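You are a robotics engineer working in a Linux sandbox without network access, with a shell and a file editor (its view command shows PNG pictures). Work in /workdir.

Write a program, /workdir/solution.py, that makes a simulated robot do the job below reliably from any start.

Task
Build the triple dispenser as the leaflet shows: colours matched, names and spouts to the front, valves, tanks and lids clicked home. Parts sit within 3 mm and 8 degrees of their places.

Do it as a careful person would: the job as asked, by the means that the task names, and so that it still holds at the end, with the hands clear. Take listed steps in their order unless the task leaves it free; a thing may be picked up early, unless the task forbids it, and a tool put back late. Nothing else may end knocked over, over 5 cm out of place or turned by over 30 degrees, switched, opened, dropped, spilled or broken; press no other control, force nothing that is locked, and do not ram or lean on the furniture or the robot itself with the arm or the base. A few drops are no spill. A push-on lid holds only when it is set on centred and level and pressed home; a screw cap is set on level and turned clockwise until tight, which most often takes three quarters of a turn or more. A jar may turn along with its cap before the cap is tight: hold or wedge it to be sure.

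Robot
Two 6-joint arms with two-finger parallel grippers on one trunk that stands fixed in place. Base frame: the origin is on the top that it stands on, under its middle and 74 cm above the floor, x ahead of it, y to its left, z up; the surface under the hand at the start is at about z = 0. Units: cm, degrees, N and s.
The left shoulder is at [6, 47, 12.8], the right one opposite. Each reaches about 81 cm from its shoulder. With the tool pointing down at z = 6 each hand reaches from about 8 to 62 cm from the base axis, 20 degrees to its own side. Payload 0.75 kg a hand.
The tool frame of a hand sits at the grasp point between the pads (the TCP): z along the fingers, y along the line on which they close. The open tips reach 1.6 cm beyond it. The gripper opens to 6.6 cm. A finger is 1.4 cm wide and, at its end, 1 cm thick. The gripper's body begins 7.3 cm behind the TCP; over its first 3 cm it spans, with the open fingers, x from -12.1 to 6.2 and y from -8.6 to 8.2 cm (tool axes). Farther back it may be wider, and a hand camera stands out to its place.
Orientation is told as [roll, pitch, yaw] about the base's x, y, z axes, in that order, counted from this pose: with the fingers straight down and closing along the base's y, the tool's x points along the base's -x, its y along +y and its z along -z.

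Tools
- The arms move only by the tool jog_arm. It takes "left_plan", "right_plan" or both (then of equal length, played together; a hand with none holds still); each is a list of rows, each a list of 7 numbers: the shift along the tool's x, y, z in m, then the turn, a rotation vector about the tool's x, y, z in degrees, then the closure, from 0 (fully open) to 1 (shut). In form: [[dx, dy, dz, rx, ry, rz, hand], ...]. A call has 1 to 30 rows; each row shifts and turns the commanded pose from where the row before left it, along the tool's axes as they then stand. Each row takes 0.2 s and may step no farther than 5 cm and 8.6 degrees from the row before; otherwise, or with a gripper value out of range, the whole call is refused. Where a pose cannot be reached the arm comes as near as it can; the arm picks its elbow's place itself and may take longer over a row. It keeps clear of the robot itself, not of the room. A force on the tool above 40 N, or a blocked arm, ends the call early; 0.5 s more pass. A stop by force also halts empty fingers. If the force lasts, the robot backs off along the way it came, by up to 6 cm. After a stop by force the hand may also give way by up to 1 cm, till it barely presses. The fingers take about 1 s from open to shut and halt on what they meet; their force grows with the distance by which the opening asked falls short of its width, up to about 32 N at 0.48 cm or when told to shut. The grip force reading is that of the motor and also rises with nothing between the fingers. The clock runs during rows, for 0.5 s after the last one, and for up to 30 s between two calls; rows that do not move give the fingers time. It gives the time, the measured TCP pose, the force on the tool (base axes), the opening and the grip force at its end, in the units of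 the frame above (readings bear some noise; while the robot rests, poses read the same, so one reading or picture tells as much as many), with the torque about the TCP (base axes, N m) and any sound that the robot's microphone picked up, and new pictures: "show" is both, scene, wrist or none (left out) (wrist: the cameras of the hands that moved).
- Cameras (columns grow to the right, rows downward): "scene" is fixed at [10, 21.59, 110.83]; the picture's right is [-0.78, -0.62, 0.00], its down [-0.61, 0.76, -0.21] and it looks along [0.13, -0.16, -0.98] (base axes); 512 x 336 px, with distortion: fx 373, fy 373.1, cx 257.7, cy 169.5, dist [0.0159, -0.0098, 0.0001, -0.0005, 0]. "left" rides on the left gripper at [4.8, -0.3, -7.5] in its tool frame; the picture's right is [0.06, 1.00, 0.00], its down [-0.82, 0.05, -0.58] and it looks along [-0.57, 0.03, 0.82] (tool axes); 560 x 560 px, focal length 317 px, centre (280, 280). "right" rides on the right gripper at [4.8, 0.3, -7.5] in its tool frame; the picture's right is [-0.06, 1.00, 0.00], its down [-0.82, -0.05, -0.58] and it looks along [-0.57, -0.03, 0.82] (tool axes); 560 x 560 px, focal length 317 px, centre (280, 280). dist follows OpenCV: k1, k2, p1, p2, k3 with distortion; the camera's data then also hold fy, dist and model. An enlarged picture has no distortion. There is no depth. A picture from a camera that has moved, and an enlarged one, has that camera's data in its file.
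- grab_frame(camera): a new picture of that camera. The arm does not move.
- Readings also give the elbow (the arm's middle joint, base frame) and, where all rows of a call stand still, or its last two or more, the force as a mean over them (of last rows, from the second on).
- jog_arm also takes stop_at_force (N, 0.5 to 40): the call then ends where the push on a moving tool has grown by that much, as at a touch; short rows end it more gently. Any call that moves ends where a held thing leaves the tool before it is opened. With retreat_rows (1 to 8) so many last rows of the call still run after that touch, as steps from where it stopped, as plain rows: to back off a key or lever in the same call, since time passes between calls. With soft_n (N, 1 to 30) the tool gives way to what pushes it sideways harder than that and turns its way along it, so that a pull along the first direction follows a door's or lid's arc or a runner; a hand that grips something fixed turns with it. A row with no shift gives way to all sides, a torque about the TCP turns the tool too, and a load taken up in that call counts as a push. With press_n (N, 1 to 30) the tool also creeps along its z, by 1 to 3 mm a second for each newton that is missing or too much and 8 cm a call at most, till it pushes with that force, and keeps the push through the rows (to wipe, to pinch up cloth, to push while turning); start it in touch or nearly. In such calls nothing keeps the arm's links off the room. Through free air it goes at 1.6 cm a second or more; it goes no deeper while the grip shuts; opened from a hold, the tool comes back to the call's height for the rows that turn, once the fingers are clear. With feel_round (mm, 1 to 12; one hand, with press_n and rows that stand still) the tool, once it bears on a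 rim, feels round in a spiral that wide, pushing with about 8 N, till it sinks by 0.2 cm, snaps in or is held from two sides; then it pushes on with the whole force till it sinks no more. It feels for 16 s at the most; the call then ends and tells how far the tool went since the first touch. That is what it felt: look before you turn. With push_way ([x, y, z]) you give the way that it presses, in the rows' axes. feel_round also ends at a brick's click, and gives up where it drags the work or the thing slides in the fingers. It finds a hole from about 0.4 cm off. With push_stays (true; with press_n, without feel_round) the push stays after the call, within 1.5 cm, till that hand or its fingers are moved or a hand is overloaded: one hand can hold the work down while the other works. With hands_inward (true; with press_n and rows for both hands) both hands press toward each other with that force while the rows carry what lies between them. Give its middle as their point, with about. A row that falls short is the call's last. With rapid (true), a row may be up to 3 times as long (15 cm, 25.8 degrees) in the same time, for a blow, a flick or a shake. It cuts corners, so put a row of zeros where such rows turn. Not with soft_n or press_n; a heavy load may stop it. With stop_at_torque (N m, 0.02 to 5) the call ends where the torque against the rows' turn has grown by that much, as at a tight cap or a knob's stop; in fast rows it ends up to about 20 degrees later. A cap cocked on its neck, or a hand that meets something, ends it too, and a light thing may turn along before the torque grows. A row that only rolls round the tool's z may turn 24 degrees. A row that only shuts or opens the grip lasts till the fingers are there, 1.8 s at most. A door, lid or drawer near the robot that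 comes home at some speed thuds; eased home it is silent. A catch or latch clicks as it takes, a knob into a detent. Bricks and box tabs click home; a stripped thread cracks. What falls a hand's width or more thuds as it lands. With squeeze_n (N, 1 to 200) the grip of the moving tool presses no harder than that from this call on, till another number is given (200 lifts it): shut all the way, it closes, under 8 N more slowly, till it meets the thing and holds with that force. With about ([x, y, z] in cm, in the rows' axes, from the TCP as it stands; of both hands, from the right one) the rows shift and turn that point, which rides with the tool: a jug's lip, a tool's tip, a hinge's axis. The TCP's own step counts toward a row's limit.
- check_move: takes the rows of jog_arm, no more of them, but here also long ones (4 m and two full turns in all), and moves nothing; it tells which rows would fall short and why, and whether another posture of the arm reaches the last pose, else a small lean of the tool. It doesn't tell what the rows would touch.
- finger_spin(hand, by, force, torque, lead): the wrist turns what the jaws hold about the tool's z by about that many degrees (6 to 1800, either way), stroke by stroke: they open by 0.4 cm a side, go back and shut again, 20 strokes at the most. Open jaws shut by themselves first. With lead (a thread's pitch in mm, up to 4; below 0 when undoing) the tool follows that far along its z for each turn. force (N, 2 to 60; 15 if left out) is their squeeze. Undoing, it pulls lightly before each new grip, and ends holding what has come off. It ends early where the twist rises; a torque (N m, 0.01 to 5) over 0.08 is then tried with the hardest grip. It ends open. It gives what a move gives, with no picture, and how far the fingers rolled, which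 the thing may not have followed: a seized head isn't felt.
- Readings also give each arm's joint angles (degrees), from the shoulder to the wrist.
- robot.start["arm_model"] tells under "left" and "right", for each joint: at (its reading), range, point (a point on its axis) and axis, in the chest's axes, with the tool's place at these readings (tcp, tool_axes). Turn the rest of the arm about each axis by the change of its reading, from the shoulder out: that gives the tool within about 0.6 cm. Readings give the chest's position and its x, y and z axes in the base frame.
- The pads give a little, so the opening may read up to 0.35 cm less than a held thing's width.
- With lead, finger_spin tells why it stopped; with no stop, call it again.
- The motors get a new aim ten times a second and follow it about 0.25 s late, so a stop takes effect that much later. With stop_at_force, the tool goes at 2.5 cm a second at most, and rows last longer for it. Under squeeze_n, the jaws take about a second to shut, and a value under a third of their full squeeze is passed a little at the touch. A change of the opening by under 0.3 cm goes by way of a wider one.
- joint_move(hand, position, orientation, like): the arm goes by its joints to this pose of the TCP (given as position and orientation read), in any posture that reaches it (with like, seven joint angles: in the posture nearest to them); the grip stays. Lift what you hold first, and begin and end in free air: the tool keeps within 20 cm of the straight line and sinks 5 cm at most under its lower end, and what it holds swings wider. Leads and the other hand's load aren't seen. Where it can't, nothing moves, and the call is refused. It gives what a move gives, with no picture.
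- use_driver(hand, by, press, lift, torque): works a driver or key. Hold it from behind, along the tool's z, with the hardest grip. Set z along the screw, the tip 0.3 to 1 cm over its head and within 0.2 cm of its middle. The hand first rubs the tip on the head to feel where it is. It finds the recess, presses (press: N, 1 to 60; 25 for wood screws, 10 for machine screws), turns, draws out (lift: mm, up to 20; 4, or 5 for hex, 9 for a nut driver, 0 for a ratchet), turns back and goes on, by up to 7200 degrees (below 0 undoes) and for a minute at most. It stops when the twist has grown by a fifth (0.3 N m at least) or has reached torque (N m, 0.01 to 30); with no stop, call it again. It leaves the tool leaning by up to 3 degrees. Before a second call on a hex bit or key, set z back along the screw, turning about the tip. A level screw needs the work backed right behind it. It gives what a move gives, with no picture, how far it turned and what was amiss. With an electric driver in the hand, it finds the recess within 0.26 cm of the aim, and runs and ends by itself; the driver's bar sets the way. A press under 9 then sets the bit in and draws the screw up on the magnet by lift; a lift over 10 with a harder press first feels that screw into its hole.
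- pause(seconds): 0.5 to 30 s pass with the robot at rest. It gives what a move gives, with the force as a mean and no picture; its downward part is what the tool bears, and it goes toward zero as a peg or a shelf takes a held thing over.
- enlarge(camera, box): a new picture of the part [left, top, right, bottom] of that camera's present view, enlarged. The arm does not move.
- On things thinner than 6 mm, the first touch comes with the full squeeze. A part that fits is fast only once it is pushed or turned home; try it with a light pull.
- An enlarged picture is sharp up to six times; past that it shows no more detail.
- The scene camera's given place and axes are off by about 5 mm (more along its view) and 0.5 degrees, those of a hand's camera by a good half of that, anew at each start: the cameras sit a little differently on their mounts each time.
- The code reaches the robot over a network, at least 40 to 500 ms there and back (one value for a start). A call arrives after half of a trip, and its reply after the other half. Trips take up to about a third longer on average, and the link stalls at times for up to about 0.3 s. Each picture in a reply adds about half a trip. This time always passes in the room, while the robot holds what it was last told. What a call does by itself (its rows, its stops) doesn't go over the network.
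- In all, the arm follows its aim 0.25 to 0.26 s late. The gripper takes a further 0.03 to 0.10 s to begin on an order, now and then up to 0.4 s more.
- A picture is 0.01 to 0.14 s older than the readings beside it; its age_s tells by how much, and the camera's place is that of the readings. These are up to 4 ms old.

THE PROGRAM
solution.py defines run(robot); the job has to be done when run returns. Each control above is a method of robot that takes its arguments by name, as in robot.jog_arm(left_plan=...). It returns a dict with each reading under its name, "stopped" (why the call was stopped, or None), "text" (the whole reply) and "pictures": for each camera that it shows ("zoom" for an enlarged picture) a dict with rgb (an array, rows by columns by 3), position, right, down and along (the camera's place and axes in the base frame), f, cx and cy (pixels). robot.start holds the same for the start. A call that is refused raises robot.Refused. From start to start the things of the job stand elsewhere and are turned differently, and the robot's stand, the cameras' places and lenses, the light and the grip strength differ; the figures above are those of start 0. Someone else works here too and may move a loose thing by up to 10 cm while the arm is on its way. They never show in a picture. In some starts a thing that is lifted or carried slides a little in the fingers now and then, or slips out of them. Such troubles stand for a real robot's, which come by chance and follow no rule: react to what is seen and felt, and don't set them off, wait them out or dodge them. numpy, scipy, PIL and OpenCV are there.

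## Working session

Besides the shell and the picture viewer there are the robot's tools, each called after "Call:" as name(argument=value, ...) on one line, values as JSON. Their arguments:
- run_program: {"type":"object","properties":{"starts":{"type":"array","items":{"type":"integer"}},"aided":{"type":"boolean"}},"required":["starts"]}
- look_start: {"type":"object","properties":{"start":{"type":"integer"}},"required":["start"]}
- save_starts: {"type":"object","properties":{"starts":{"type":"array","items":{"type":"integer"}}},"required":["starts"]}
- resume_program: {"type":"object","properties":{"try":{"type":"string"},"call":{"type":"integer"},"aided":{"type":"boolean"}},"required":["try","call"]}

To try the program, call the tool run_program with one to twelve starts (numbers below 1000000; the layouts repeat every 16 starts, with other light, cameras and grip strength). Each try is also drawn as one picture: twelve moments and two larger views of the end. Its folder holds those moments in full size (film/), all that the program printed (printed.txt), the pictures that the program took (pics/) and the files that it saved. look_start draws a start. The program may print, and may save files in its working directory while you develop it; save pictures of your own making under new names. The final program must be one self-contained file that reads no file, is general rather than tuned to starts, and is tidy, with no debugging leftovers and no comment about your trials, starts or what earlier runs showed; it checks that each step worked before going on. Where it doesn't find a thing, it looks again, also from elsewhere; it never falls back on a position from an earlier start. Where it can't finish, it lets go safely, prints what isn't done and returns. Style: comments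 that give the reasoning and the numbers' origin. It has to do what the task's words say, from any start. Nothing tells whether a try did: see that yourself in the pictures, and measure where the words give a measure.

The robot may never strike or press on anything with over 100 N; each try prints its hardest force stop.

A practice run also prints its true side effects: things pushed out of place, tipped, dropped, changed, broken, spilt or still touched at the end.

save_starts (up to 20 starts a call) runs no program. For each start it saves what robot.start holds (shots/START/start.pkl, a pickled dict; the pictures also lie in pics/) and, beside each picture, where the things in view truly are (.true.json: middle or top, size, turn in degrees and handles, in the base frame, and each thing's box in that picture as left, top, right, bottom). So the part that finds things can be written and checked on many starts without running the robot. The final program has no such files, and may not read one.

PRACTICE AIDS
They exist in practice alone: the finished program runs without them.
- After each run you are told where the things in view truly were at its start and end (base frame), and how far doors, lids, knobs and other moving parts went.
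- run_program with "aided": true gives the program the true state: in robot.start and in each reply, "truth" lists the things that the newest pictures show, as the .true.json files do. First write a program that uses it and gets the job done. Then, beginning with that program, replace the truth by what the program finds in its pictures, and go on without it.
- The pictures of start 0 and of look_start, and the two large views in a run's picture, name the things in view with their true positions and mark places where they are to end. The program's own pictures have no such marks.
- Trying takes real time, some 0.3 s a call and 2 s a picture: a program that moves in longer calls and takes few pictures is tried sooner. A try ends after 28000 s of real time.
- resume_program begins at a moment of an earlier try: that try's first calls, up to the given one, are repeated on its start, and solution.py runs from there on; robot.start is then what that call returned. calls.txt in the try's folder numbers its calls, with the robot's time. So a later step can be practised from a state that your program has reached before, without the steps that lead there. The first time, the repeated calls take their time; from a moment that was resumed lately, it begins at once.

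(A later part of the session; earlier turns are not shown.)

```bash
cd /workdir && cat src/40_arm.py src/50_eye.py
```

```text
# ---------------------------------------------------------------------------
# The arms. Joints: waist, shoulder, elbow, forearm roll, wrist pitch, tool
# roll. Link lengths and ranges are those of robot.start["arm_model"].
# ---------------------------------------------------------------------------

SHOULDERS = {"left": np.array([6.0, 47.0, 12.8]), "right": np.array([6.0, -47.0, 12.8])}
UPPER_ARM, FOREARM, HAND = np.array([6.0, 0.0, 30.0]), 30.0, 19.97
JOINT_AXES = (2, 1, 1, 2, 1, 2)
DOWN = frame(rotation=np.diag([-1.0, 1.0, -1.0]))    # the tool at roll = pitch = yaw = 0


class Trouble(Exception):
    """A step did not go as meant, and may be tried again."""


def links(q, side):
    """The frame of each joint after it has turned, and last the tool's."""
    pose, frames = frame(SHOULDERS[side]), []
    offsets = (0, 0, 0), (0, 0, 0), UPPER_ARM, (0, 0, FOREARM), (0, 0, 0), (0, 0, 0)
    for angle, axis, offset in zip(q, JOINT_AXES, offsets):
        pose = pose @ frame(offset, rot(np.eye(3)[axis] * angle))
        frames.append(pose)
    return frames + [pose @ shift(z=HAND)]


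def forward(q, side):
    return links(q, side)[-1]


def jacobian(q, side):
    """The tool's twist, in its own axes, for a degree of each joint."""
    *joints, tool = links(q, side)
    return np.array([adjoint(inv(tool) @ joint)[:, 3 + axis] for joint, axis in zip(joints, JOINT_AXES)]).T


def inverse(pose, side):
    """The joint angles for a tool pose, elbow up, or None beyond the reach."""
    x, y, z = pose[:3, 3] - HAND * pose[:3, 2] - SHOULDERS[side]
    upper, span = norm(UPPER_ARM), norm((x, y, z))
    bend = (span ** 2 - upper ** 2 - FOREARM ** 2) / (2 * upper * FOREARM)
    if abs(bend) >= 1:
        return None
    bend, crook = np.arccos(bend), np.arctan2(UPPER_ARM[0], UPPER_ARM[2])
    lean = np.arctan2(np.hypot(x, y), z) - np.arctan2(FOREARM * np.sin(bend), upper + FOREARM * np.cos(bend))
    arm = np.degrees([np.arctan2(y, x), lean - crook, bend + crook])
    rest = (rot((0, 0, arm[0])) @ rot((0, arm[1] + arm[2], 0))).T @ pose[:3, :3]
    return np.r_[arm, np.degrees([np.arctan2(rest[1, 2], rest[0, 2]), np.arccos(np.clip(rest[2, 2], -1, 1)),
                                  np.arctan2(rest[2, 1], -rest[2, 0])])]


def picture_pose(picture):
    axes = np.c_[picture["right"], picture["down"], picture["along"]]
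    return frame(picture["position"], Rotation.from_matrix(axes).as_matrix())


def read_pose(reading, side):
    turned = Rotation.from_euler("xyz", reading[side + "_orientation"], degrees=True)
    return frame(reading[side + "_position"], turned.as_matrix()) @ DOWN


class Calibration:
    """A Kalman filter for what the readings do not tell: the dispenser's place
    (x, y, z, heading) and, for each arm, the offsets of its joints, their
    momentary play and how its camera sits on the hand."""

    BASE = slice(0, 4)
    OFFSETS = {"left": slice(4, 10), "right": slice(22, 28)}
    PLAY = {"left": slice(10, 16), "right": slice(28, 34)}
    MOUNT = {"left": slice(16, 22), "right": slice(34, 40)}
    PLAY_SIGMA = np.array([0.1, 0.12, 0.12, 0.2, 0.2, 0.2])

    def __init__(self):
        # Most of the 2 to 6 degrees that a hand is off come from its wrist.
        arm = [1.0, 1.0, 1.0, 2.8, 2.0, 2.5, *self.PLAY_SIGMA, 0.25, 0.25, 0.35, 0.3, 0.3, 0.3]
        self.state, self.cov = np.zeros(40), spread(3, 3, 0.2, 3, *arm, *arm)

    def base(self):
        return shift(*self.state[:3]) @ turn(z=self.state[3])

    def offsets(self, side):
        return self.state[self.OFFSETS[side]] + self.state[self.PLAY[side]]

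    def moved(self, side, travel):
        """The play of a joint is partly forgotten as the arm moves."""
        keep = np.ones(40)
        keep[self.PLAY[side]] = np.exp(-(np.abs(travel) + 0.3 * np.abs(travel).max()) / 25 - 0.01)
        self.state *= keep
        self.cov *= np.outer(keep, keep)
        self.cov[self.PLAY[side], self.PLAY[side]] += np.diag((1 - keep[self.PLAY[side]] ** 2) * self.PLAY_SIGMA ** 2)

    def update(self, expect, fit, own):
        """Takes in a fit. `expect()` gives the pose that the state predicts for
        it and how that changes with the state; `own` is the covariance of what
        the state does not cover."""
        weight = fit.information @ np.linalg.inv(np.eye(6) + own @ fit.information)
        before = self.state.copy()
        for _ in range(3):
            pose, slopes = expect()
            gain = self.cov @ slopes.T @ np.linalg.solve(np.eye(6) + weight @ slopes @ self.cov @ slopes.T, weight)
            self.state = before + gain @ (untwist(inv(pose) @ fit.pose) + slopes @ (self.state - before))
        self.cov -= gain @ slopes @ self.cov
        self.cov = (self.cov + self.cov.T) / 2


class Arm:
    """One arm. Poses are true ones, as far as the calibration knows them; `q`
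    are the joint angles as read and `command` those that the motors aim at."""

    # Weight keeps each joint this far from its aim, before it is measured.
    SAG = np.array([0.0, -0.45, -0.1, 0.0, 0.0, 0.0])
    # Torque for a degree between aim and joint, in N cm, as presses on the table show it.
    STIFFNESS = np.array([300.0, 700.0, 550.0, 150.0, 110.0, 40.0])
    # In a steady descent the force reading wavers by about 1 N; a rise of this much is a touch.
    TOUCH = 2.5

    def __init__(self, robot, side, calibration):
        self.robot, self.side, self.calibration = robot, side, calibration
        self.q, self.closure = inverse(read_pose(robot.start, side), side), 0.0
        self.clicks = 0        # catches heard to take, less those heard to let go
        self.take(robot.start)
        self.sag, self.way, self.drag = self.SAG.copy(), np.zeros(6), [self.force]
        self.command = self.q + self.sag
        self.nominal_mount = inv(read_pose(robot.start, side)) @ picture_pose(robot.start["pictures"][side])

    def take(self, reply):
        self.opening = reply[self.side + "_grip_width"]
        self.force = (reply.get(self.side + "_mean force") or reply[self.side + "_contact_force"])[2]
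        heard = reply.get("heard") or ""
        self.clicks += heard.count("snap") - heard.count("pop")
        self.is_read_at(read_pose(reply, self.side))

    def is_read_at(self, pose):
        travel = wrap(inverse(pose, self.side) - self.q)
        self.calibration.moved(self.side, travel)
        self.q = self.q + travel

    def true_joints(self):
        return self.q + self.calibration.offsets(self.side)

    def pose(self):
        return forward(self.true_joints(), self.side)

    def mount(self):
        return self.nominal_mount @ twist(self.calibration.state[Calibration.MOUNT[self.side]])

    def camera(self):
        return self.pose() @ self.mount()

    def joints_for(self, pose):
        q = inverse(pose, self.side)
        if q is None:
            raise Trouble(f"the {self.side} hand does not reach that far")
        return q - self.calibration.offsets(self.side)

    def levers(self, point):
        """How a degree of each joint shifts this point of the tool and turns the tool, in the robot's axes."""
        axes = self.pose()[:3, :3]
        return adjoint(frame(-axes @ point, axes)) @ jacobian(self.true_joints(), self.side)

    def band(self, q):
        """How far friction keeps each joint behind its aim; the shoulder's grows with its load."""
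        reach = norm((forward(q, self.side)[:3, 3] - SHOULDERS[self.side])[:2])
        return np.array([0.06, 0.35 + 0.0165 * reach, 0.48, 0.14, 0.26, 0.17])

    def steps(self, postures):
        """The rows from each of these postures to the next."""
        poses = [forward(q, self.side) for q in postures]
        changes = [untwist(inv(a) @ b) for a, b in zip(poses, poses[1:])]
        return [[*(change[:3] / 100).tolist(), *change[3:].tolist(), self.closure] for change in changes]

    def rows(self, commands):
        """Rows that lead the aim through these joint angles, evenly in each
        joint, and at most nine tenths of the longest allowed."""
        rows = []
        for command in commands:
            count = int(np.abs(command - self.command).max() / 10) + 1
            while True:
                more = self.steps(np.linspace(self.command, command, count + 1))
                size = max(max(norm(row[:3]) / 0.045, norm(row[3:6]) / 7.7) for row in more)
                if size <= 1:
                    break
                count = max(count + 1, int(count * size))
            rows, self.command = rows + more, command
        return rows

    def still(self, count):
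        return [[0, 0, 0, 0, 0, 0, self.closure]] * count

    def send(self, rows):
        """Plays rows. If they are cut short, the robot aims at where it stands."""
        for first in range(0, len(rows), 30):
            reply = self.robot.jog_arm(**{self.side + "_plan": rows[first:first + 30]})
            self.take(reply)
            if reply["stopped"]:
                self.command, self.sag, self.way = self.q.copy(), self.SAG.copy(), np.zeros(6)
                raise Trouble(f"the {self.side} arm was stopped: {reply['stopped']}")

    def may_go(self, pose):
        """Whether the robot's guard against meeting itself lets the hand come down to a pose."""
        postures = np.linspace(self.command, self.joints_for(shift(z=4) @ pose), 5)
        rows = self.steps([*postures, self.joints_for(pose)])
        return "robot's body" not in self.robot.check_move(**{self.side + "_plan": rows})["text"]

    def follow(self, waypoints):
        """Moves through joint waypoints, leading each joint by its friction."""
        commands, last, start = [], self.q, self.q
        for q in waypoints:
            self.way = np.where(np.abs(q - last) > 0.03, np.sign(q - last), self.way)
            commands.append(q + self.sag + self.way * self.band(q))
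            last = q
        self.send(self.rows(commands) + self.still(2))
        # A joint that has moved lies at the edge of its band, which shows its sag.
        # The waist bears no weight, so what it is off by is mostly chance.
        shows = np.abs(self.q - start) > 0.12
        self.sag += shows * (last - self.q) * (0.3, 0.8, 0.8, 0.6, 0.6, 0.6)
        self.drag = [self.force]

    def line(self, goal):
        """Moves the tool straight to a pose, at about 12 cm a second."""
        start = self.pose()
        change = untwist(inv(start) @ goal)
        count = int(max(norm(change[:3]) / 2.5, norm(change[3:]) / 4)) + 1
        self.follow([self.joints_for(start @ twist(change * k / count)) for k in range(1, count + 1)])

    def nudge(self, step):
        """Adds a little to the aim. Joints that go on the way they went keep
        their friction, so this is far more exact than a fresh aim would be."""
        self.way = np.where(np.abs(step) > 0.03, np.sign(step), self.way)
        self.send(self.rows([self.command + step]) + self.still(2))

    def error(self, goal, point):
        """The shift of a point of the tool, and the turn, that are missing to a pose."""
        pose = self.pose()
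        return np.r_[apply(goal, point) - apply(pose, point), rotvec(goal @ inv(pose))]

    def lower(self, goal, point, height, stride, gain):
        """Lowers a point of the tool stride by stride to this height over its
        goal, each time making up `gain` of what it is off sideways. Gives
        False if it comes to bear on something, or a catch takes, before that."""
        weights = 1 / np.array([0.02, 0.02, 0.04, 0.4, 0.4, 0.3])
        clicks = self.clicks
        for _ in range(40):
            error = self.error(goal, point)
            above = -error[2] - height
            if above < 0.08:
                return True
            wish = gain * error * (1, 1, 0, 0.7, 0.7, 0.7)
            wish[2] = -min(stride, above / 2 if gain > 0.5 and norm(error[:2]) > stride / 3 else above)
            # The waist sticks and then jumps, so it is only told where it belongs; the wrist does the fine work.
            waist = self.joints_for(goal)[0] + self.sag[0] - self.command[0] if gain > 0.5 else 0.0
            rest = np.linalg.lstsq(self.levers(point)[:, 1:] * weights[:, None], wish * weights, rcond=None)[0]
            self.nudge(np.r_[waist, rest])
            push = self.force - np.median(self.drag[-5:])
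            sunk = self.error(goal, point)[2] - error[2]
            if self.clicks > clicks or (push > self.TOUCH and sunk < -0.6 * wish[2]):
                return False
            if push < self.TOUCH / 2:
                self.drag.append(self.force)
        return False

    def press(self, point, clicks):
        """Pushes straight down at a point of the tool, ever harder, until this
        many clicks are counted. The push is given as joint torques: an aim below
        the work would wind up the soft wrist and lever the column over."""
        per_newton, total = -np.degrees(self.levers(point)[2]) / self.STIFFNESS, 0.0
        for more in (2, 3, 3, 4, 4, 4):
            if self.clicks < clicks:
                self.nudge(more * per_newton)
                total += more
        if total:
            self.nudge(-total * per_newton)
        return self.clicks >= clicks

    def grip(self, opening):
        self.closure = float(np.clip(1 - opening / 6.6, 0, 1))
        self.send(self.still(3))


# ---------------------------------------------------------------------------
# The hand cameras, tied to the calibration.
# ---------------------------------------------------------------------------

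# What no model of a fixed thing gets right: shifts and turns of its fit.
MODEL_ERROR = spread(0.025, 0.025, 0.04, 0.15, 0.15, 0.08)


class Eye:
    """The camera on an arm's hand, with its latest picture."""

    def __init__(self, arm):
        self.arm, self.calibration = arm, arm.calibration
        picture = arm.robot.start["pictures"][arm.side]
        # The fingers fill the sides of a picture from row 205 down; the table shows above them.
        self.white = table_colour(picture["rgb"][:200].reshape(-1, 3))
        self.view = View(picture, self.white)
        self.find_mount()

    def look(self):
        picture = self.arm.robot.grab_frame(camera=self.arm.side)["pictures"][self.arm.side]
        self.arm.is_read_at(picture_pose(picture) @ inv(self.arm.nominal_mount))
        self.view = View(picture, self.white)
        return self.view

    def zoom(self, point, radius):
        """An enlarged view of a ball round a point."""
        seen = apply(inv(self.arm.camera()), point)
        half = np.clip(self.view.f * radius / max(seen[2], 1), self.view.size[0] / 12, self.view.size[0] / 2 - 1)
        middle = np.clip(self.view.pixels(seen), half, self.view.size - half)
        box = [int(round(value)) for value in (*(middle - half), *(middle + half))]
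        picture = self.arm.robot.enlarge(camera=self.arm.side, box=box)["pictures"]["zoom"]
        self.arm.is_read_at(picture_pose(picture) @ inv(self.arm.nominal_mount))
        return View(picture, self.white)

    def find_mount(self):
        """The fingers' outline tells how the camera really sits on the hand."""
        rows = Calibration.MOUNT[self.arm.side]

        def expect():
            slopes = np.zeros((6, 40))
            slopes[:, rows] = -adjoint(self.arm.mount())
            return inv(self.arm.mount()), slopes

        pose, slopes = expect()
        fit = Fit(self.view, finger_solids(self.arm.opening), pose, slopes @ self.calibration.cov @ slopes.T,
                  reaches=(30, 22, 12, 6, 3, 3), step=3)
        if fit.support > 0.8:
            self.calibration.update(expect, fit, spread(0.02, 0.02, 0.03, 0.05, 0.05, 0.05))

    def fingers(self, margin=0.12):
        return [(solid, inv(self.arm.mount())) for solid in finger_solids(self.arm.opening, margin)]

    def scene(self, things):
        """These things as (solid, pose) in the camera's axes."""
        to_camera = inv(self.arm.camera())
        return [(solid, to_camera @ thing.pose) for thing in things for solid in thing.solids]

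    def carried(self, part):
        """The same for a part in this hand, whose pose is in the tool's axes."""
        return [(solid, inv(self.arm.mount()) @ part.pose) for solid in part.solids] if part else []

    def expectation(self, pose, on_base):
        """A function that predicts where the camera sees a pose, given in the
        dispenser's axes or the robot's, and how that depends on the calibration."""
        side = self.arm.side

        def expect():
            slopes = np.zeros((6, 40))
            world = self.calibration.base() @ pose if on_base else pose
            if on_base:
                slopes[:, Calibration.BASE] = adjoint(inv(world) @ frame(self.calibration.state[:3]))[:, [0, 1, 2, 5]]
            joints = -adjoint(inv(world) @ self.arm.pose()) @ jacobian(self.arm.true_joints(), side)
            slopes[:, Calibration.OFFSETS[side]] = slopes[:, Calibration.PLAY[side]] = joints
            slopes[:, Calibration.MOUNT[side]] = -adjoint(inv(world) @ self.arm.camera())
            return inv(self.arm.camera()) @ world, slopes

        return expect

    def fit(self, solids, expect, own, others, view=None, start=None):
        """Fits solids near where they are expected, searching as far as that is in doubt."""
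        view = view or self.view
        pose, slopes = expect()
        cov = 2 * slopes @ self.calibration.cov @ slopes.T + own
        corners = np.concatenate([solid.corners for solid in solids if solid.colour])
        seen = apply(pose, corners)
        corners = corners[view.inside(view.pixels(seen), -40) & (seen[:, 2] > 1)]
        doubt = 0.0
        for change in np.linalg.cholesky(cov).T:
            moved = view.pixels(apply(pose @ twist(change), corners)) - view.pixels(apply(pose, corners))
            doubt += (moved ** 2).sum(1).mean() if len(corners) else 0
        reach = int(np.clip(2.5 * doubt ** 0.5, 5, 60))
        if start is None:
            start = view.align(solids, pose, others, reach)[0] if reach > 9 else pose
        return Fit(view, solids, start, cov, others, reaches=(min(reach, 14), min(reach, 8), 5, 3, 3))

    def find_dispenser(self):
        """Searches the picture, redrawn as from above, for the three coloured
        pairs of rims. Gives a score (near 3 for a clear view), pose and colour order."""
        per_cm, best = 2.5, (0.0, None, None)
        steps = np.arange(-34, 34, 1 / per_cm)
        across = np.abs(np.arange(-10, 11)) / per_cm
        for yaw in range(-24, 25, 4):
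            ahead = shift(34, 0, 0) @ turn(z=yaw)
            columns = dict.fromkeys(COLOURS, 0.0)
            for x, z, (a, b) in ((0, DECK + SOCKET_RIM, (2.5, 2.5)), (SLOT_X, FLOOR + SLOT_RIM, (0.9, 2.9))):
                grid = np.stack(np.meshgrid(steps + x, steps, [z], indexing="ij"), -1)[:, :, 0]
                pixels = self.view.pixels(apply(inv(self.arm.camera()) @ ahead, grid))
                above = self.view.sample(pixels)
                off_rim = np.maximum(across[:, None] - a, across - b)
                near, far = np.exp(-(off_rim / 0.4) ** 2), np.exp(-off_rim ** 2)
                for colour in COLOURS:
                    like = likeness(above, colour).clip(0, 1) * self.view.inside(pixels)
                    rim = cv2.filter2D(like, -1, near / near.sum() - far / far.sum())
                    columns[colour] = columns[colour] + np.sqrt(cv2.dilate(rim, None).clip(0))
            for order in itertools.permutations(COLOURS):
                total = sum(np.roll(columns[colour], round(k * PITCH * per_cm), 1) for colour, k in zip(order, (-1, 0, 1)))
                _, score, _, (j, i) = cv2.minMaxLoc(cv2.GaussianBlur(total, (0, 0), 1))
                if score > best[0]:
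                    best = score, ahead @ shift(steps[i], steps[j]), order
        return best

    def leaflet_scores(self, poses):
        """For each pose, how much whiter the picture is inside the sheet's edges than outside."""
        across, up = np.linspace(-20, 20, 24), np.linspace(1, 20, 8)
        white = likeness(cv2.GaussianBlur(self.view.image, (0, 0), 1), "white").clip(0, 1.2)
        white[self.view.mask(self.fingers(0.4))] = np.nan
        sides = []
        for inset in (0.6, -0.6):
            edge = [(inset, y, 0) for y in across] + [(x, y, 0) for x in up for y in both(21 - inset)]
            edge = np.c_[apply(turn(y=-60), edge), np.ones(len(edge))]
            pixels = self.view.pixels((edge @ (inv(self.arm.camera()) @ poses).transpose(0, 2, 1))[..., :3])
            columns, rows = np.moveaxis(np.round(pixels).astype(int).clip(0, self.view.size - 1), -1, 0)
            sides.append(np.where(self.view.inside(pixels), white[rows, columns], np.nan))
        return np.nansum((sides[0] - sides[1]).clip(-0.4, 0.4), 1)

    def spot(self, known):
        """The loose parts in the picture. `known` things are looked past."""
        view, camera = self.view, self.arm.camera()
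        others = self.scene(known) + self.fingers()
        rays = view.rays(np.stack(np.meshgrid(*map(np.arange, view.size)), -1)) @ camera[:3, :3].T
        ground = camera[:3, 3] + rays * (camera[2, 3] - 2) / np.maximum(-rays[..., 2:], 0.01)
        # Past 60 degrees from the vertical, things hide each other and their places are too unsure.
        free = (-rays[..., 2] > 0.5 * norm(rays, axis=2)) & (np.abs(ground[..., :2] - (38, 0)) < (36, 70)).all(2)
        free &= ~view.mask(others, grow=2)
        smooth, found = cv2.GaussianBlur(view.image, (0, 0), 1), []
        for colour in (*COLOURS, "black", "white"):
            like = likeness(smooth, colour)
            if colour == "white":
                like = like - cv2.morphologyEx(like, cv2.MORPH_OPEN, np.ones((25, 25), np.uint8))
            patches = (like > (0.55 if colour == "black" else 0.25)) & free
            for contour in cv2.findContours(patches.astype(np.uint8), cv2.RETR_EXTERNAL, cv2.CHAIN_APPROX_NONE)[0]:
                contour = contour if colour in COLOURS else cv2.convexHull(contour)
                if cv2.contourArea(contour) > 50:
                    blob = (cv2.drawContours(np.zeros(free.shape, np.uint8), [contour], 0, 1, -1) > 0) & free
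                    match = blob.sum() > 50 and self.identify(blob, colour, float(np.median(like[blob])), free, others)
                    if match:
                        found.append(match)
                        free &= ~view.mask(self.scene([match]))
        return found

    def identify(self, blob, colour, depth_of_colour, free, others):
        """Tries each kind of part on a patch of colour. Gives the part that fits best, if any does."""
        view, camera, best = self.view, self.arm.camera(), (0, None)
        # The table shows through a tank, which leaves it little more than half the colour.
        kinds = ["tank"] * (depth_of_colour < 0.9) + ["plate", "valve", "lid"] * (depth_of_colour > 0.6)
        kinds = {"white": ["strainer"], "black": ["seal"]}.get(colour, kinds)
        target = np.argwhere(blob).mean(0)[::-1]

        def on_table(pixel, height):
            ray = camera[:3, :3] @ view.rays(pixel)
            return (camera[:3, 3] - ray * (camera[2, 3] - height) / ray[2]) * (1, 1, 0)

        for kind in kinds:
            trials = []
            for yaw in range(0, {"plate": 180, "valve": 90}.get(kind, 1), 15):
                part = Thing(kind, colour, turn(z=yaw))
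                height = part.middle()[2]
                part.pose[:3, 3] = on_table(target, height)
                for _ in range(3):
                    shape = view.mask(self.scene([part])[:1]) & free
                    moments = cv2.moments(shape.astype(np.uint8))
                    middle = np.array([moments["m10"], moments["m01"]]) / moments["m00"] if shape.any() else target
                    part.pose[:3, 3] += on_table(target, height) - on_table(middle, height)
                trials.append(((shape & blob).sum() / (shape | blob).sum(), part))
            overlap, part = max(trials, key=lambda trial: trial[0])
            if overlap > 0.5:
                fit = self.fit(part.solids, self.expectation(part.pose, False), spread(0.4, 0.4, 0.05, 0.3, 0.3, 8), others)
                part.pose, part.evidence = camera @ fit.pose, fit.hits * fit.support * overlap ** 2
                score = overlap + fit.support
                if fit.support > 0.6 and fit.hits > 6 and score > best[0]:
                    best = score, part
        return best[1]

    def read_front(self, part, others):
        """Looks closely for a plate's name or a valve's spout. If the picture
        tells, turns the part's pose so that they face its front and returns True."""
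        if part.kind == "plate" and abs(self.facing(part)) < 0.33:
            return False
        view = self.zoom(part.middle(), 6)
        others = self.scene(others) + self.fingers()
        fit = self.fit(part.solids, self.expectation(part.pose, False), spread(0.15, 0.15, 0.05, 0.3, 0.3, 3), others, view)
        if fit.support < 0.6:
            return False

        def visible(points, pose):
            """The pixels of those of the points that nothing hides."""
            seen = apply(pose, points)
            pixels = view.pixels(seen)
            depth = view.cast([(solid, pose) for solid in part.solids[:2]] + others, pixels)[1]
            return pixels[view.inside(pixels) & (depth > seen[:, 2] - 0.1)]

        if part.kind == "plate":
            away = 0 if self.facing(part) > 0 else 180
            grid = [(-0.7, y, z) for y in np.linspace(-1.6, 1.6, 50) for z in np.linspace(1.1, 1.9, 12)]
            pixels = visible(grid, fit.pose @ turn(z=away))
            if len(pixels) < len(grid) / 2:
                return False
            # White letters lift the colour's weakest channel well above that of the bare face.
            weakest = view.sample(pixels[:, None]).min(2)
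            lettered = (weakest > 1.5 * np.percentile(weakest, 20) + 0.03).mean()
            if 0.03 < lettered < 0.1:
                return False
            yaw = away if lettered >= 0.1 else away + 180
        else:
            # Polished metal mirrors light and dark in streaks, where the table is even.
            light = np.log(cv2.GaussianBlur(view.image.mean(2), (0, 0), 1.5) + 0.1)
            streaks = np.hypot(*np.gradient(light)) * view.f / fit.pose[2, 3]
            grid = [(x, y, 1.5) for x in np.linspace(-4.6, -3, 16) for y in np.linspace(-0.4, 0.4, 7)]
            shares = []
            for yaw in range(0, 360, 90):
                columns, rows = visible(grid, fit.pose @ turn(z=yaw)).astype(int).T
                shares.append((streaks[rows, columns] > 1.0).mean() if len(rows) > 25 else np.nan)
            shares = np.array(shares)
            if (shares > 0.35).sum() != 1 or (shares > 0.2).sum() != 1:
                return False
            yaw = 90 * np.nanargmax(shares)
        part.pose, part.front_known = part.pose @ turn(z=yaw), True
        return True

    def facing(self, part):
        """The cosine between a part's front and the way to the camera."""
        way = self.arm.camera()[:3, 3] - part.middle()
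        return -part.pose[:3, 0] @ way / norm(way)
```

```bash
cd /workdir && cat src/60_plan.py src/70_scene.py
```

```text
# ---------------------------------------------------------------------------
# Planning: where a hand fits, how it takes a part, and the way there.
# ---------------------------------------------------------------------------

TIP = 1.6          # the finger tips reach this far beyond the TCP


@functools.cache
def hand_points(opening):
    """Points all over the hand, in the tool's axes; the sizes come from the
    task's description and from pictures of the other hand."""
    def skin(xs, ys, zs, spacing):
        grid = np.stack(np.meshgrid(*[np.linspace(a, b, int(abs(b - a) / spacing) + 2) for a, b in (xs, ys, zs)]), -1)
        keep = np.ones(grid.shape[:3], bool)
        keep[1:-1, 1:-1, 1:-1] = False
        return grid[keep]

    points = [skin(both(2.5), both(8.5), (-10.4, -7.4), 2.2),          # finger rail
              skin((4, 6.3), both(1.2), (-9.7, -7.4), 2),              # camera
              skin((-12.5, -6.5), both(2.7), (-14.5, -9.6), 2.5),      # block opposite the camera
              skin((-4.3, 3.5), both(3.5), (-23, -10.4), 3)]           # wrist
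    for z in np.r_[np.arange(TIP, -2, -0.6), -3, -3.9, -4.7, -5.6, -6.5]:
        half, outer = (np.interp(-z, (-TIP, 1.5, 3, 3.9, 4.7, 7), sizes)
                       for sizes in ((0.7, 1.35, 2.1, 3, 3.1, 2.1), (1, 1.5, 2.1, 2.7, 3, 3)))
        points.append([(x, side * (opening / 2 + y), z) for x in (-half, 0, half) for y in (0.1, outer) for side in (-1, 1)])
    return np.concatenate(points)


class Room:
    """The things that an arm has to keep clear of. `guard` gives the added cost
    of a hand's pose for coming close to the robot itself."""

    FAR = 4.0

    def __init__(self, things, guard):
        self.solids, self.guard = [], guard
        for thing in things:
            for solid in thing.solids:
                corners, normals = apply(thing.pose, solid.corners), solid.planes[:, :3] @ thing.pose[:3, :3].T
                self.solids.append((corners.min(0), corners.max(0), normals, solid.planes[:, 3] - normals @ thing.pose[:3, 3]))
        self.low, self.high = (np.array([solid[k] for solid in self.solids]) for k in (0, 1))

    def distance(self, points, radius=0.0):
        """How near balls round these points come to any thing, up to FAR."""
        least, margin = self.FAR, self.FAR + radius
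        for k in np.flatnonzero(((points.max(0) > self.low - margin) & (points.min(0) < self.high + margin)).all(1)):
            low, high, normals, offsets = self.solids[k]
            near = points[((points > low - margin) & (points < high + margin)).all(1)]
            if len(near):
                least = min(least, (near @ normals.T + offsets).max(1).min() - radius)
        return least

    def clearance(self, q, side, points):
        """The least distance of the arm, with these points on its tool, from
        any thing, and the height of the lowest of the points."""
        _, shoulder, elbow, wrist, _, _, tool = links(q, side)
        points = apply(tool, points)
        limbs = np.r_[np.linspace(shoulder[:3, 3], elbow[:3, 3], 7)[4:], np.linspace(elbow[:3, 3], wrist[:3, 3], 8)]
        return min(self.distance(points), self.distance(limbs, 3.5)), points[:, 2].min()


def posture_cost(q):
    """How awkward a posture is, or infinity outside the range that is used:
    the joints' limits less a margin, with elbow and wrist kept well bent."""
    if q is None or (q < (-120, -90, 27, -110, 20, -169)).any() or (q > (120, 66, 165, 110, 120, 169)).any():
        return np.inf
    return max(0, 48 - q[2]) / 12 + max(0, 40 - q[4]) / 15 + max(0, abs(q[5]) - 150) / 15


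def lifted(pose, height, side):
    """The joints that hold the tool this much higher. Where that is out of
    reach, the hand leans back towards its shoulder just as far as needed."""
    outward = (pose[:3, 3] - SHOULDERS[side]) * (1, 1, 0)
    axis = np.cross(outward, (0, 0, 1)) / norm(outward)
    for lean in range(0, 64, 4):
        q = inverse(frame(pose[:3, 3] + (0, 0, height), rot(axis * lean) @ pose[:3, :3]), side)
        if q is not None and q[2] > 24 and q[4] < 123:
            return q
    return None


# Carried things pass over the tallest loose part (8 cm), wherever it may have been moved.
CRUISE = 9.5


def find_path(room, side, start, goal, points):
    """Joint waypoints from one pose to another: straight up, across, straight
    down. The crossing is at the lowest height that leaves room all round."""
    ends = []
    for pose in (start, goal):
        if inverse(pose, side) is None:
            return None
        needed = min(room.clearance(inverse(pose, side), side, points)[0] - 0.25, 0.6)
        ladder = []
        for height in np.arange(0, 32, 1.5):
            q = lifted(pose, height, side)
            if q is None or (ladder and np.abs(q - ladder[-1][0]).max() > 40):
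                break
            gap, lowest = room.clearance(q, side, points)
            if gap < needed:
                break
            ladder.append((q, lowest))
        ends.append(ladder)
    for level in np.arange(CRUISE, 34, 2.0):
        rungs = [next((k for k, (_, lowest) in enumerate(ladder) if lowest >= level), len(ladder) - 1) for ladder in ends]
        up, down = ([q for q, _ in ladder[:k + 1]] for ladder, k in zip(ends, rungs))
        if up and down:
            across = np.linspace(up[-1], down[-1], int(np.abs(down[-1] - up[-1]) @ (0.5, 0.5, 0.4, 0.2, 0.2, 0.1)) + 2)
            if all(gap > 1.8 and lowest > CRUISE - 1 for gap, lowest in (room.clearance(q, side, points) for q in across)):
                return up[:0:-2][::-1] + down[:0:-2] + down[:1]
    return None


# How each kind of part is taken: its width between the fingers, the opening on
# the way down, how far behind the tips it is pinched and how high the tips are
# on it. The tips stay above the rim or the tank that the part goes into.
Hold = collections.namedtuple("Hold", "width opening depth height")
HOLDS = {"plate": Hold(1.4, 4.2, 0.65, 1.1), "valve": Hold(4.6, 6.6, 1.0, 1.2), "seal": Hold(2.6, 4.8, 0.35, 0.22),
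         "tank": Hold(4.8, 6.6, 1.2, 5.3), "strainer": Hold(4.7, 6.6, 0.45, 2.08), "lid": Hold(5.4, 6.6, 0.8, 0.55)}
# A plate is taken by its faces and a valve by its sides, clear of its push bar.
GRASP_YAWS = {"plate": (90, 270), "valve": (0, 180)}
TILTS = (0, -8, 8, -16, 16, -24, 24, -32, 32, -40, 40)
HOVER = 4.0        # a hand waits this far above a place to look at it

Move = collections.namedtuple("Move", "cost side tilt grasp goal")
NO_MOVE = Move(np.inf, None, None, None, None)


def grasp(kind, yaw, tilt):
    """The tool's pose in the part's axes; the hand tilts about the closing line."""
    hold = HOLDS[kind]
    height = hold.height + hold.depth * np.cos(np.radians(tilt)) + 0.7 * abs(np.sin(np.radians(tilt)))
    return shift(z=height) @ turn(z=yaw) @ turn(y=tilt) @ DOWN @ shift(z=hold.depth - TIP)


def station_cost(room, side, pose, opening, limit=np.inf):
    """The cost of bringing the hand straight down to a pose, or infinity from
    `limit` on. At the very end the tips are meant to come close to things."""
    points, cost, gap = hand_points(opening), 0.0, Room.FAR
    for height in (0, 1.1, HOVER):
        q = inverse(shift(z=height) @ pose, side)
        cost = max(cost, posture_cost(q))
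        if cost + 2.5 * max(0, 1.3 - gap) >= limit:
            return np.inf
        distance, lowest = room.clearance(q, side, points)
        gap = min(gap, distance if height else apply(pose, points[points[:, 2] < -2.5])[:, 2].min() - 0.6)
        if min(gap, distance) < 0.15 or lowest < -0.1:
            return np.inf
    return cost + 2.5 * max(0, 1.3 - gap)


def best_move(room, part, pose, goal, sides=tuple(SHOULDERS)):
    """The best way for one hand to take a part from a pose to a goal. A round
    part may be taken, and set down, with the hand turned any way."""
    opening, best = HOLDS[part.kind].opening, NO_MOVE
    groups = [[yaw] for yaw in GRASP_YAWS[part.kind]] if part.kind in GRASP_YAWS else [range(0, 360, 20)]
    for tilt, side, yaws in itertools.product(TILTS, sides, groups):
        cost = abs(tilt) / 12 + 1.5 * part.failures[side, tilt]
        if cost < best.cost:
            options = [grasp(part.kind, yaw, tilt) for yaw in yaws]
            setting, set_down = best_station(room, side, goal, options, opening, best.cost - cost)
            taking, taken = best_station(room, side, pose, options, opening, best.cost - cost - setting)
            if cost + setting + taking < best.cost:
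                best = Move(cost + setting + taking, side, tilt, taken, goal @ set_down @ inv(taken))
    return best


def best_station(room, side, pose, grasps, opening, limit):
    """The least cost under `limit` of holding a part at a pose, and which of these grasps has it."""
    best = np.inf, None
    for option in sorted(grasps, key=lambda option: turn_cost(pose @ option, side)):
        cost = turn_cost(pose @ option, side)
        if cost < min(limit, best[0]):
            cost += station_cost(room, side, pose @ option, opening, min(limit, best[0]) - cost)
        if cost < min(limit, best[0]):
            cost += room.guard(side, pose @ option)
        if cost < min(limit, best[0]):
            best = cost, option
    return best


def turn_cost(tool, side):
    """Other things being equal, the camera faces the shoulder, so the wrist turns least."""
    outward = (tool[:3, 3] - SHOULDERS[side])[:2]
    return 0.15 * (1 + tool[:2, 0] @ outward / norm(outward))


# Setting a part down on the way, and taking it anew, is worth this much awkwardness.
RELAY = 4.0


def best_relay(room, later, part, goal):
    """The move to a free place on the table from which a part best goes on to its
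    goal, with the cost of both moves. `later` is the room as it will be by then."""
    first, second = best_move(room, part, part.pose, part.pose).side, best_move(later, part, goal, goal).side
    if not (first and second):
        return NO_MOVE

    def bother(place):
        """A rough guess: arms work best 28 to 50 cm from their shoulders, and with room round the part."""
        reaches = [norm(place - SHOULDERS[side][:2]) for side in (first, second)]
        gap = later.distance(np.array([[*place, 0.5], [*place, 5]]), 4.0)
        return sum(max(0, reach - 50, 56 - 2 * reach) / 4 for reach in reaches) + 0.6 * (Room.FAR - gap) + 99 * (gap < 0.8)

    places, best = [], NO_MOVE
    for place in sorted(map(np.array, itertools.product(np.arange(13, 49, 1.5), np.arange(-27, 45, 1.5))), key=bother):
        if len(places) >= (5 if best.side else 15) or bother(place) > 50:
            break
        if all(norm(place - other) > 3.5 for other in places):
            places.append(place)
            x, y = place - SHOULDERS[second][:2]
            for yaw in range(0, 360, 90 if part.kind in GRASP_YAWS else 360):
                pose = shift(*place) @ turn(z=np.degrees(np.arctan2(y, x)) + yaw)
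                onward = best_move(later, part, pose, goal, [second]).cost + RELAY
                move = best_move(room, part, part.pose, pose, [first]) if onward < best.cost else NO_MOVE
                if move.cost + onward < best.cost:
                    best = move._replace(cost=move.cost + onward)
    return best


# ---------------------------------------------------------------------------
# The workbench: what is where, and moving and looking among it.
# ---------------------------------------------------------------------------

STEPS = ("plate", "valve", "seal", "tank", "strainer", "lid")    # the leaflet's steps 2 to 7
PLAIN = {"seal": "black", "strainer": "white"}                   # these fit any column
MIRROR = {"left": 1, "right": -1}


def tool_at(x, y, z, yaw=0.0, tilt=0.0):
    return shift(x, y, z) @ turn(z=yaw) @ turn(y=tilt) @ DOWN


class Bench:
    def __init__(self, robot):
        self.calibration = Calibration()
        self.arms = {side: Arm(robot, side, self.calibration) for side in SHOULDERS}
        self.eyes = {side: Eye(arm) for side, arm in self.arms.items()}
        self.surroundings = [Thing("robot", None, np.eye(4), robot_solids())]
        self.columns = {}       # colour -> y in the dispenser's axes
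        self.fitted = []        # parts on the dispenser, in its axes
        self.sightings = []     # all that ever looked like a part on the table
        self.loose = []         # those of them that are believed, the surest first
        self.held = None        # the part in a hand, in the tool's axes
        self.parked = set()
        self.guarded = {}

    def dispenser(self, parts, base=True):
        """The base with these fitted parts, as a list of one thing or none."""
        solids = base_solids(self.columns) if base and self.columns else []
        solids += [Solid(apply(part.pose, s.corners), s.colour, s.hole) for part in parts for s in part.solids]
        return [Thing("dispenser", None, self.calibration.base(), solids)] if solids else []

    def fixed(self):
        return self.surroundings + self.dispenser(self.fitted)

    def things(self, but=None):
        return self.fixed() + [part for part in self.loose if part is not but]

    def room(self, but=None, more=()):
        return Room(self.things(but) + list(more), self.guard)

    def guard(self, side, pose):
        """Within 21 cm of an arm's foot the robot is asked whether the hand may go
        there, and best with 0.7 cm to spare, since the aim runs ahead of the hand."""
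        towards = (SHOULDERS[side] - pose[:3, 3]) * (1, 1, 0)
        if norm(towards) > 21:
            return 0.0
        key = side, np.round(pose, 1).tobytes()
        if key not in self.guarded:
            self.guarded[key] = next((cost for spare, cost in ((0.7, 0.0), (0, 3.0))
                                      if self.arms[side].may_go(shift(*spare * towards / norm(towards)) @ pose)), np.inf)
        return self.guarded[key]

    def travel(self, side, goal):
        """Brings a hand to a pose by a clear way, with the other hand out of it."""
        for other in set(SHOULDERS) - {side} - self.parked:
            self.park(other)
        self.parked.discard(side)
        self.cross(side, goal)

    def park(self, side):
        self.cross(side, tool_at(27, 47 * MIRROR[side], 23))
        self.parked.add(side)

    def cross(self, side, goal):
        arm = self.arms[side]
        points = hand_points(round(arm.opening, 1))
        if self.held:
            points = np.r_[points, apply(self.held.pose, self.held.corners[::3])]
        path = find_path(self.room(), side, arm.pose(), goal, points)
        if path is None:
            raise Trouble("there is no clear way")
        arm.follow([q - self.calibration.offsets(side) for q in path])

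    def look_at(self, point, distance, sides, yaws=range(0, 360, 30), tilts=(0, -15, -30), dislike=lambda camera: 0.0):
        """Takes a picture with a point in the part of it that the fingers leave
        free, from the nearest vantage that suits. Gives the eye, or None."""
        room, best = self.room(), (np.inf, None, None)
        for side, yaw, tilt in itertools.product(sides, yaws, tilts):
            arm = self.arms[side]
            ray = self.eyes[side].view.rays(np.array([280.0, 115.0]))
            pose = tool_at(0, 0, 0, yaw, tilt)
            pose[:3, 3] = point - apply(pose @ arm.mount(), ray / norm(ray) * distance)
            q = inverse(pose, side)
            cost = posture_cost(q) + dislike(pose @ arm.mount())
            if cost < best[0]:
                cost += np.abs(q - arm.q).max() / 150 + (side in self.parked)
                gap, lowest = room.clearance(q, side, hand_points(6.6))
                if cost < best[0] and gap > 2 and lowest > 4:
                    best = cost, side, pose
        _, side, pose = best
        if side:
            self.travel(side, pose)
            self.eyes[side].look()
        return self.eyes.get(side)

    def calibrate(self, eye, least=80, view=None):
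        """Fits the dispenser in the eye's picture, and so learns where the hand
        truly is. Parts that have play in their places only hide other things."""
        fast = [part for part in self.fitted if SEATS[part.kind].clicks]
        slack = self.dispenser([part for part in self.fitted if part not in fast], base=False)
        others = eye.scene(self.loose + slack) + eye.fingers() + eye.carried(self.held)
        expect = eye.expectation(np.eye(4), True)
        fit = eye.fit(self.dispenser(fast)[0].solids, expect, MODEL_ERROR, others, view)
        good = fit.support > 0.55 and fit.hits >= least
        if good:
            self.calibration.update(expect, fit, MODEL_ERROR)
        return good

    def find_dispenser(self):
        for side, x, y in (("left", 26, 11), ("left", 32, 2), ("left", 32, 24), ("right", 28, -12), ("left", 20, 18)):
            self.travel(side, tool_at(x, y, 26))
            eye = self.eyes[side]
            eye.look()
            score, pose, order = eye.find_dispenser()
            if score > 1.7:
                self.calibration.state[Calibration.BASE] = *pose[:3, 3], heading(pose)
                self.columns = dict(zip(order, (PITCH, 0.0, -PITCH)))
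                if self.calibrate(eye, 200):
                    return eye
                self.columns = {}
        raise Trouble("the dispenser's base is not to be seen")

    def find_leaflet(self, eye):
        """It stands behind the dispenser and is about as tall as the hands are high."""
        poses = self.calibration.base() @ np.array([
            shift(x, y) @ turn(z=yaw) for yaw in range(-12, 13, 2) for x in np.arange(8, 32, 0.5) for y in range(-16, 17)])
        scores = eye.leaflet_scores(poses)
        middle = apply(self.calibration.base(), (20, 0, 0))
        for distance in (40, 46):
            eye = self.look_at(middle, distance, [eye.arm.side], yaws=(-30, 0, 30), tilts=(-30, -40),
                               dislike=lambda camera: abs(camera[1, 3] - middle[1]) / 5) or eye
            scores += eye.leaflet_scores(poses)
            if scores.max() > 12:
                self.surroundings.append(Thing("leaflet", None, poses[scores.argmax()], leaflet_solids()))
                return

    def calibrate_arm(self, side):
        """Three views with the wrist turned differently tell the joints' offsets apart."""
        middle = apply(self.calibration.base(), (-4, 0, 2))
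        for yaw, distance in ((20, 28), (80, 24), (-40, 23)):
            yaws = [-MIRROR[side] * (yaw + change) for change in (0, 15, 30)]
            eye = self.look_at(middle, distance, [side], yaws, dislike=lambda camera: 0.0)
            if eye:
                self.calibrate(eye)

    def survey(self, side):
        """Looks over one side of the table in overlapping strips."""
        eye, middle = self.eyes[side], self.calibration.state[1] + 11 * MIRROR[side]
        outer = 40 * MIRROR[side]
        for x, y, z, tilt in ((18, middle, 28, 0), (29, middle, 28, 0), (36, middle, 25, -16),
                              (42, outer, 27, -12), (32, outer, 30, 0), (20, outer * 0.85, 30, 0)):
            options = (tool_at(x, y + MIRROR[side] * more, z, 0, tilt) for more in range(0, 30, 3))
            pose = next((pose for pose in options if posture_cost(inverse(pose, side)) < 1.6), None)
            if pose is not None:
                self.travel(side, pose)
                eye.look()
                self.notice(eye)

    def notice(self, eye):
        """Adds the parts in the eye's picture to the sightings."""
        for seen in eye.spot(self.fixed()):
            part = next((part for part in self.sightings
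                         if str(part) == str(seen) and norm(part.middle() - seen.middle()) < 2), None)
            if part is None:
                self.sightings.append(seen)
                part = seen
            else:
                if seen.evidence > min(part.evidence, 25):
                    part.shift_to(seen.pose)
                part.evidence = max(part.evidence, seen.evidence + 0.3 * min(part.evidence, seen.evidence))
            if not part.front_known and seen.evidence > 15:
                eye.read_front(part, self.things(but=part))
        self.believe()

    def believe(self):
        """Keeps the surest sighting in each place. Stray patches of colour reach an
        evidence of about 14, so faint ones count only for parts that are still missing."""
        self.loose = []
        for part in sorted(self.sightings, key=lambda part: -part.evidence):
            wanted = (3 if part.kind in PLAIN else 1) - sum(str(other) == str(part) for other in self.fitted)
            missing = wanted > sum(str(other) == str(part) for other in self.loose)
            apart = all(norm((part.middle() - other.middle())[:2]) > 2.5 for other in self.loose)
            if apart and (missing or (wanted and part.evidence > 20)):
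                self.loose.append(part)

    def forget(self, part):
        """Drops a part from the table, with all else that was seen in its place."""
        self.sightings = [other for other in self.sightings
                          if other is not part and (other in self.loose or norm((other.middle() - part.middle())[:2]) > 2.5)]
        self.believe()
```

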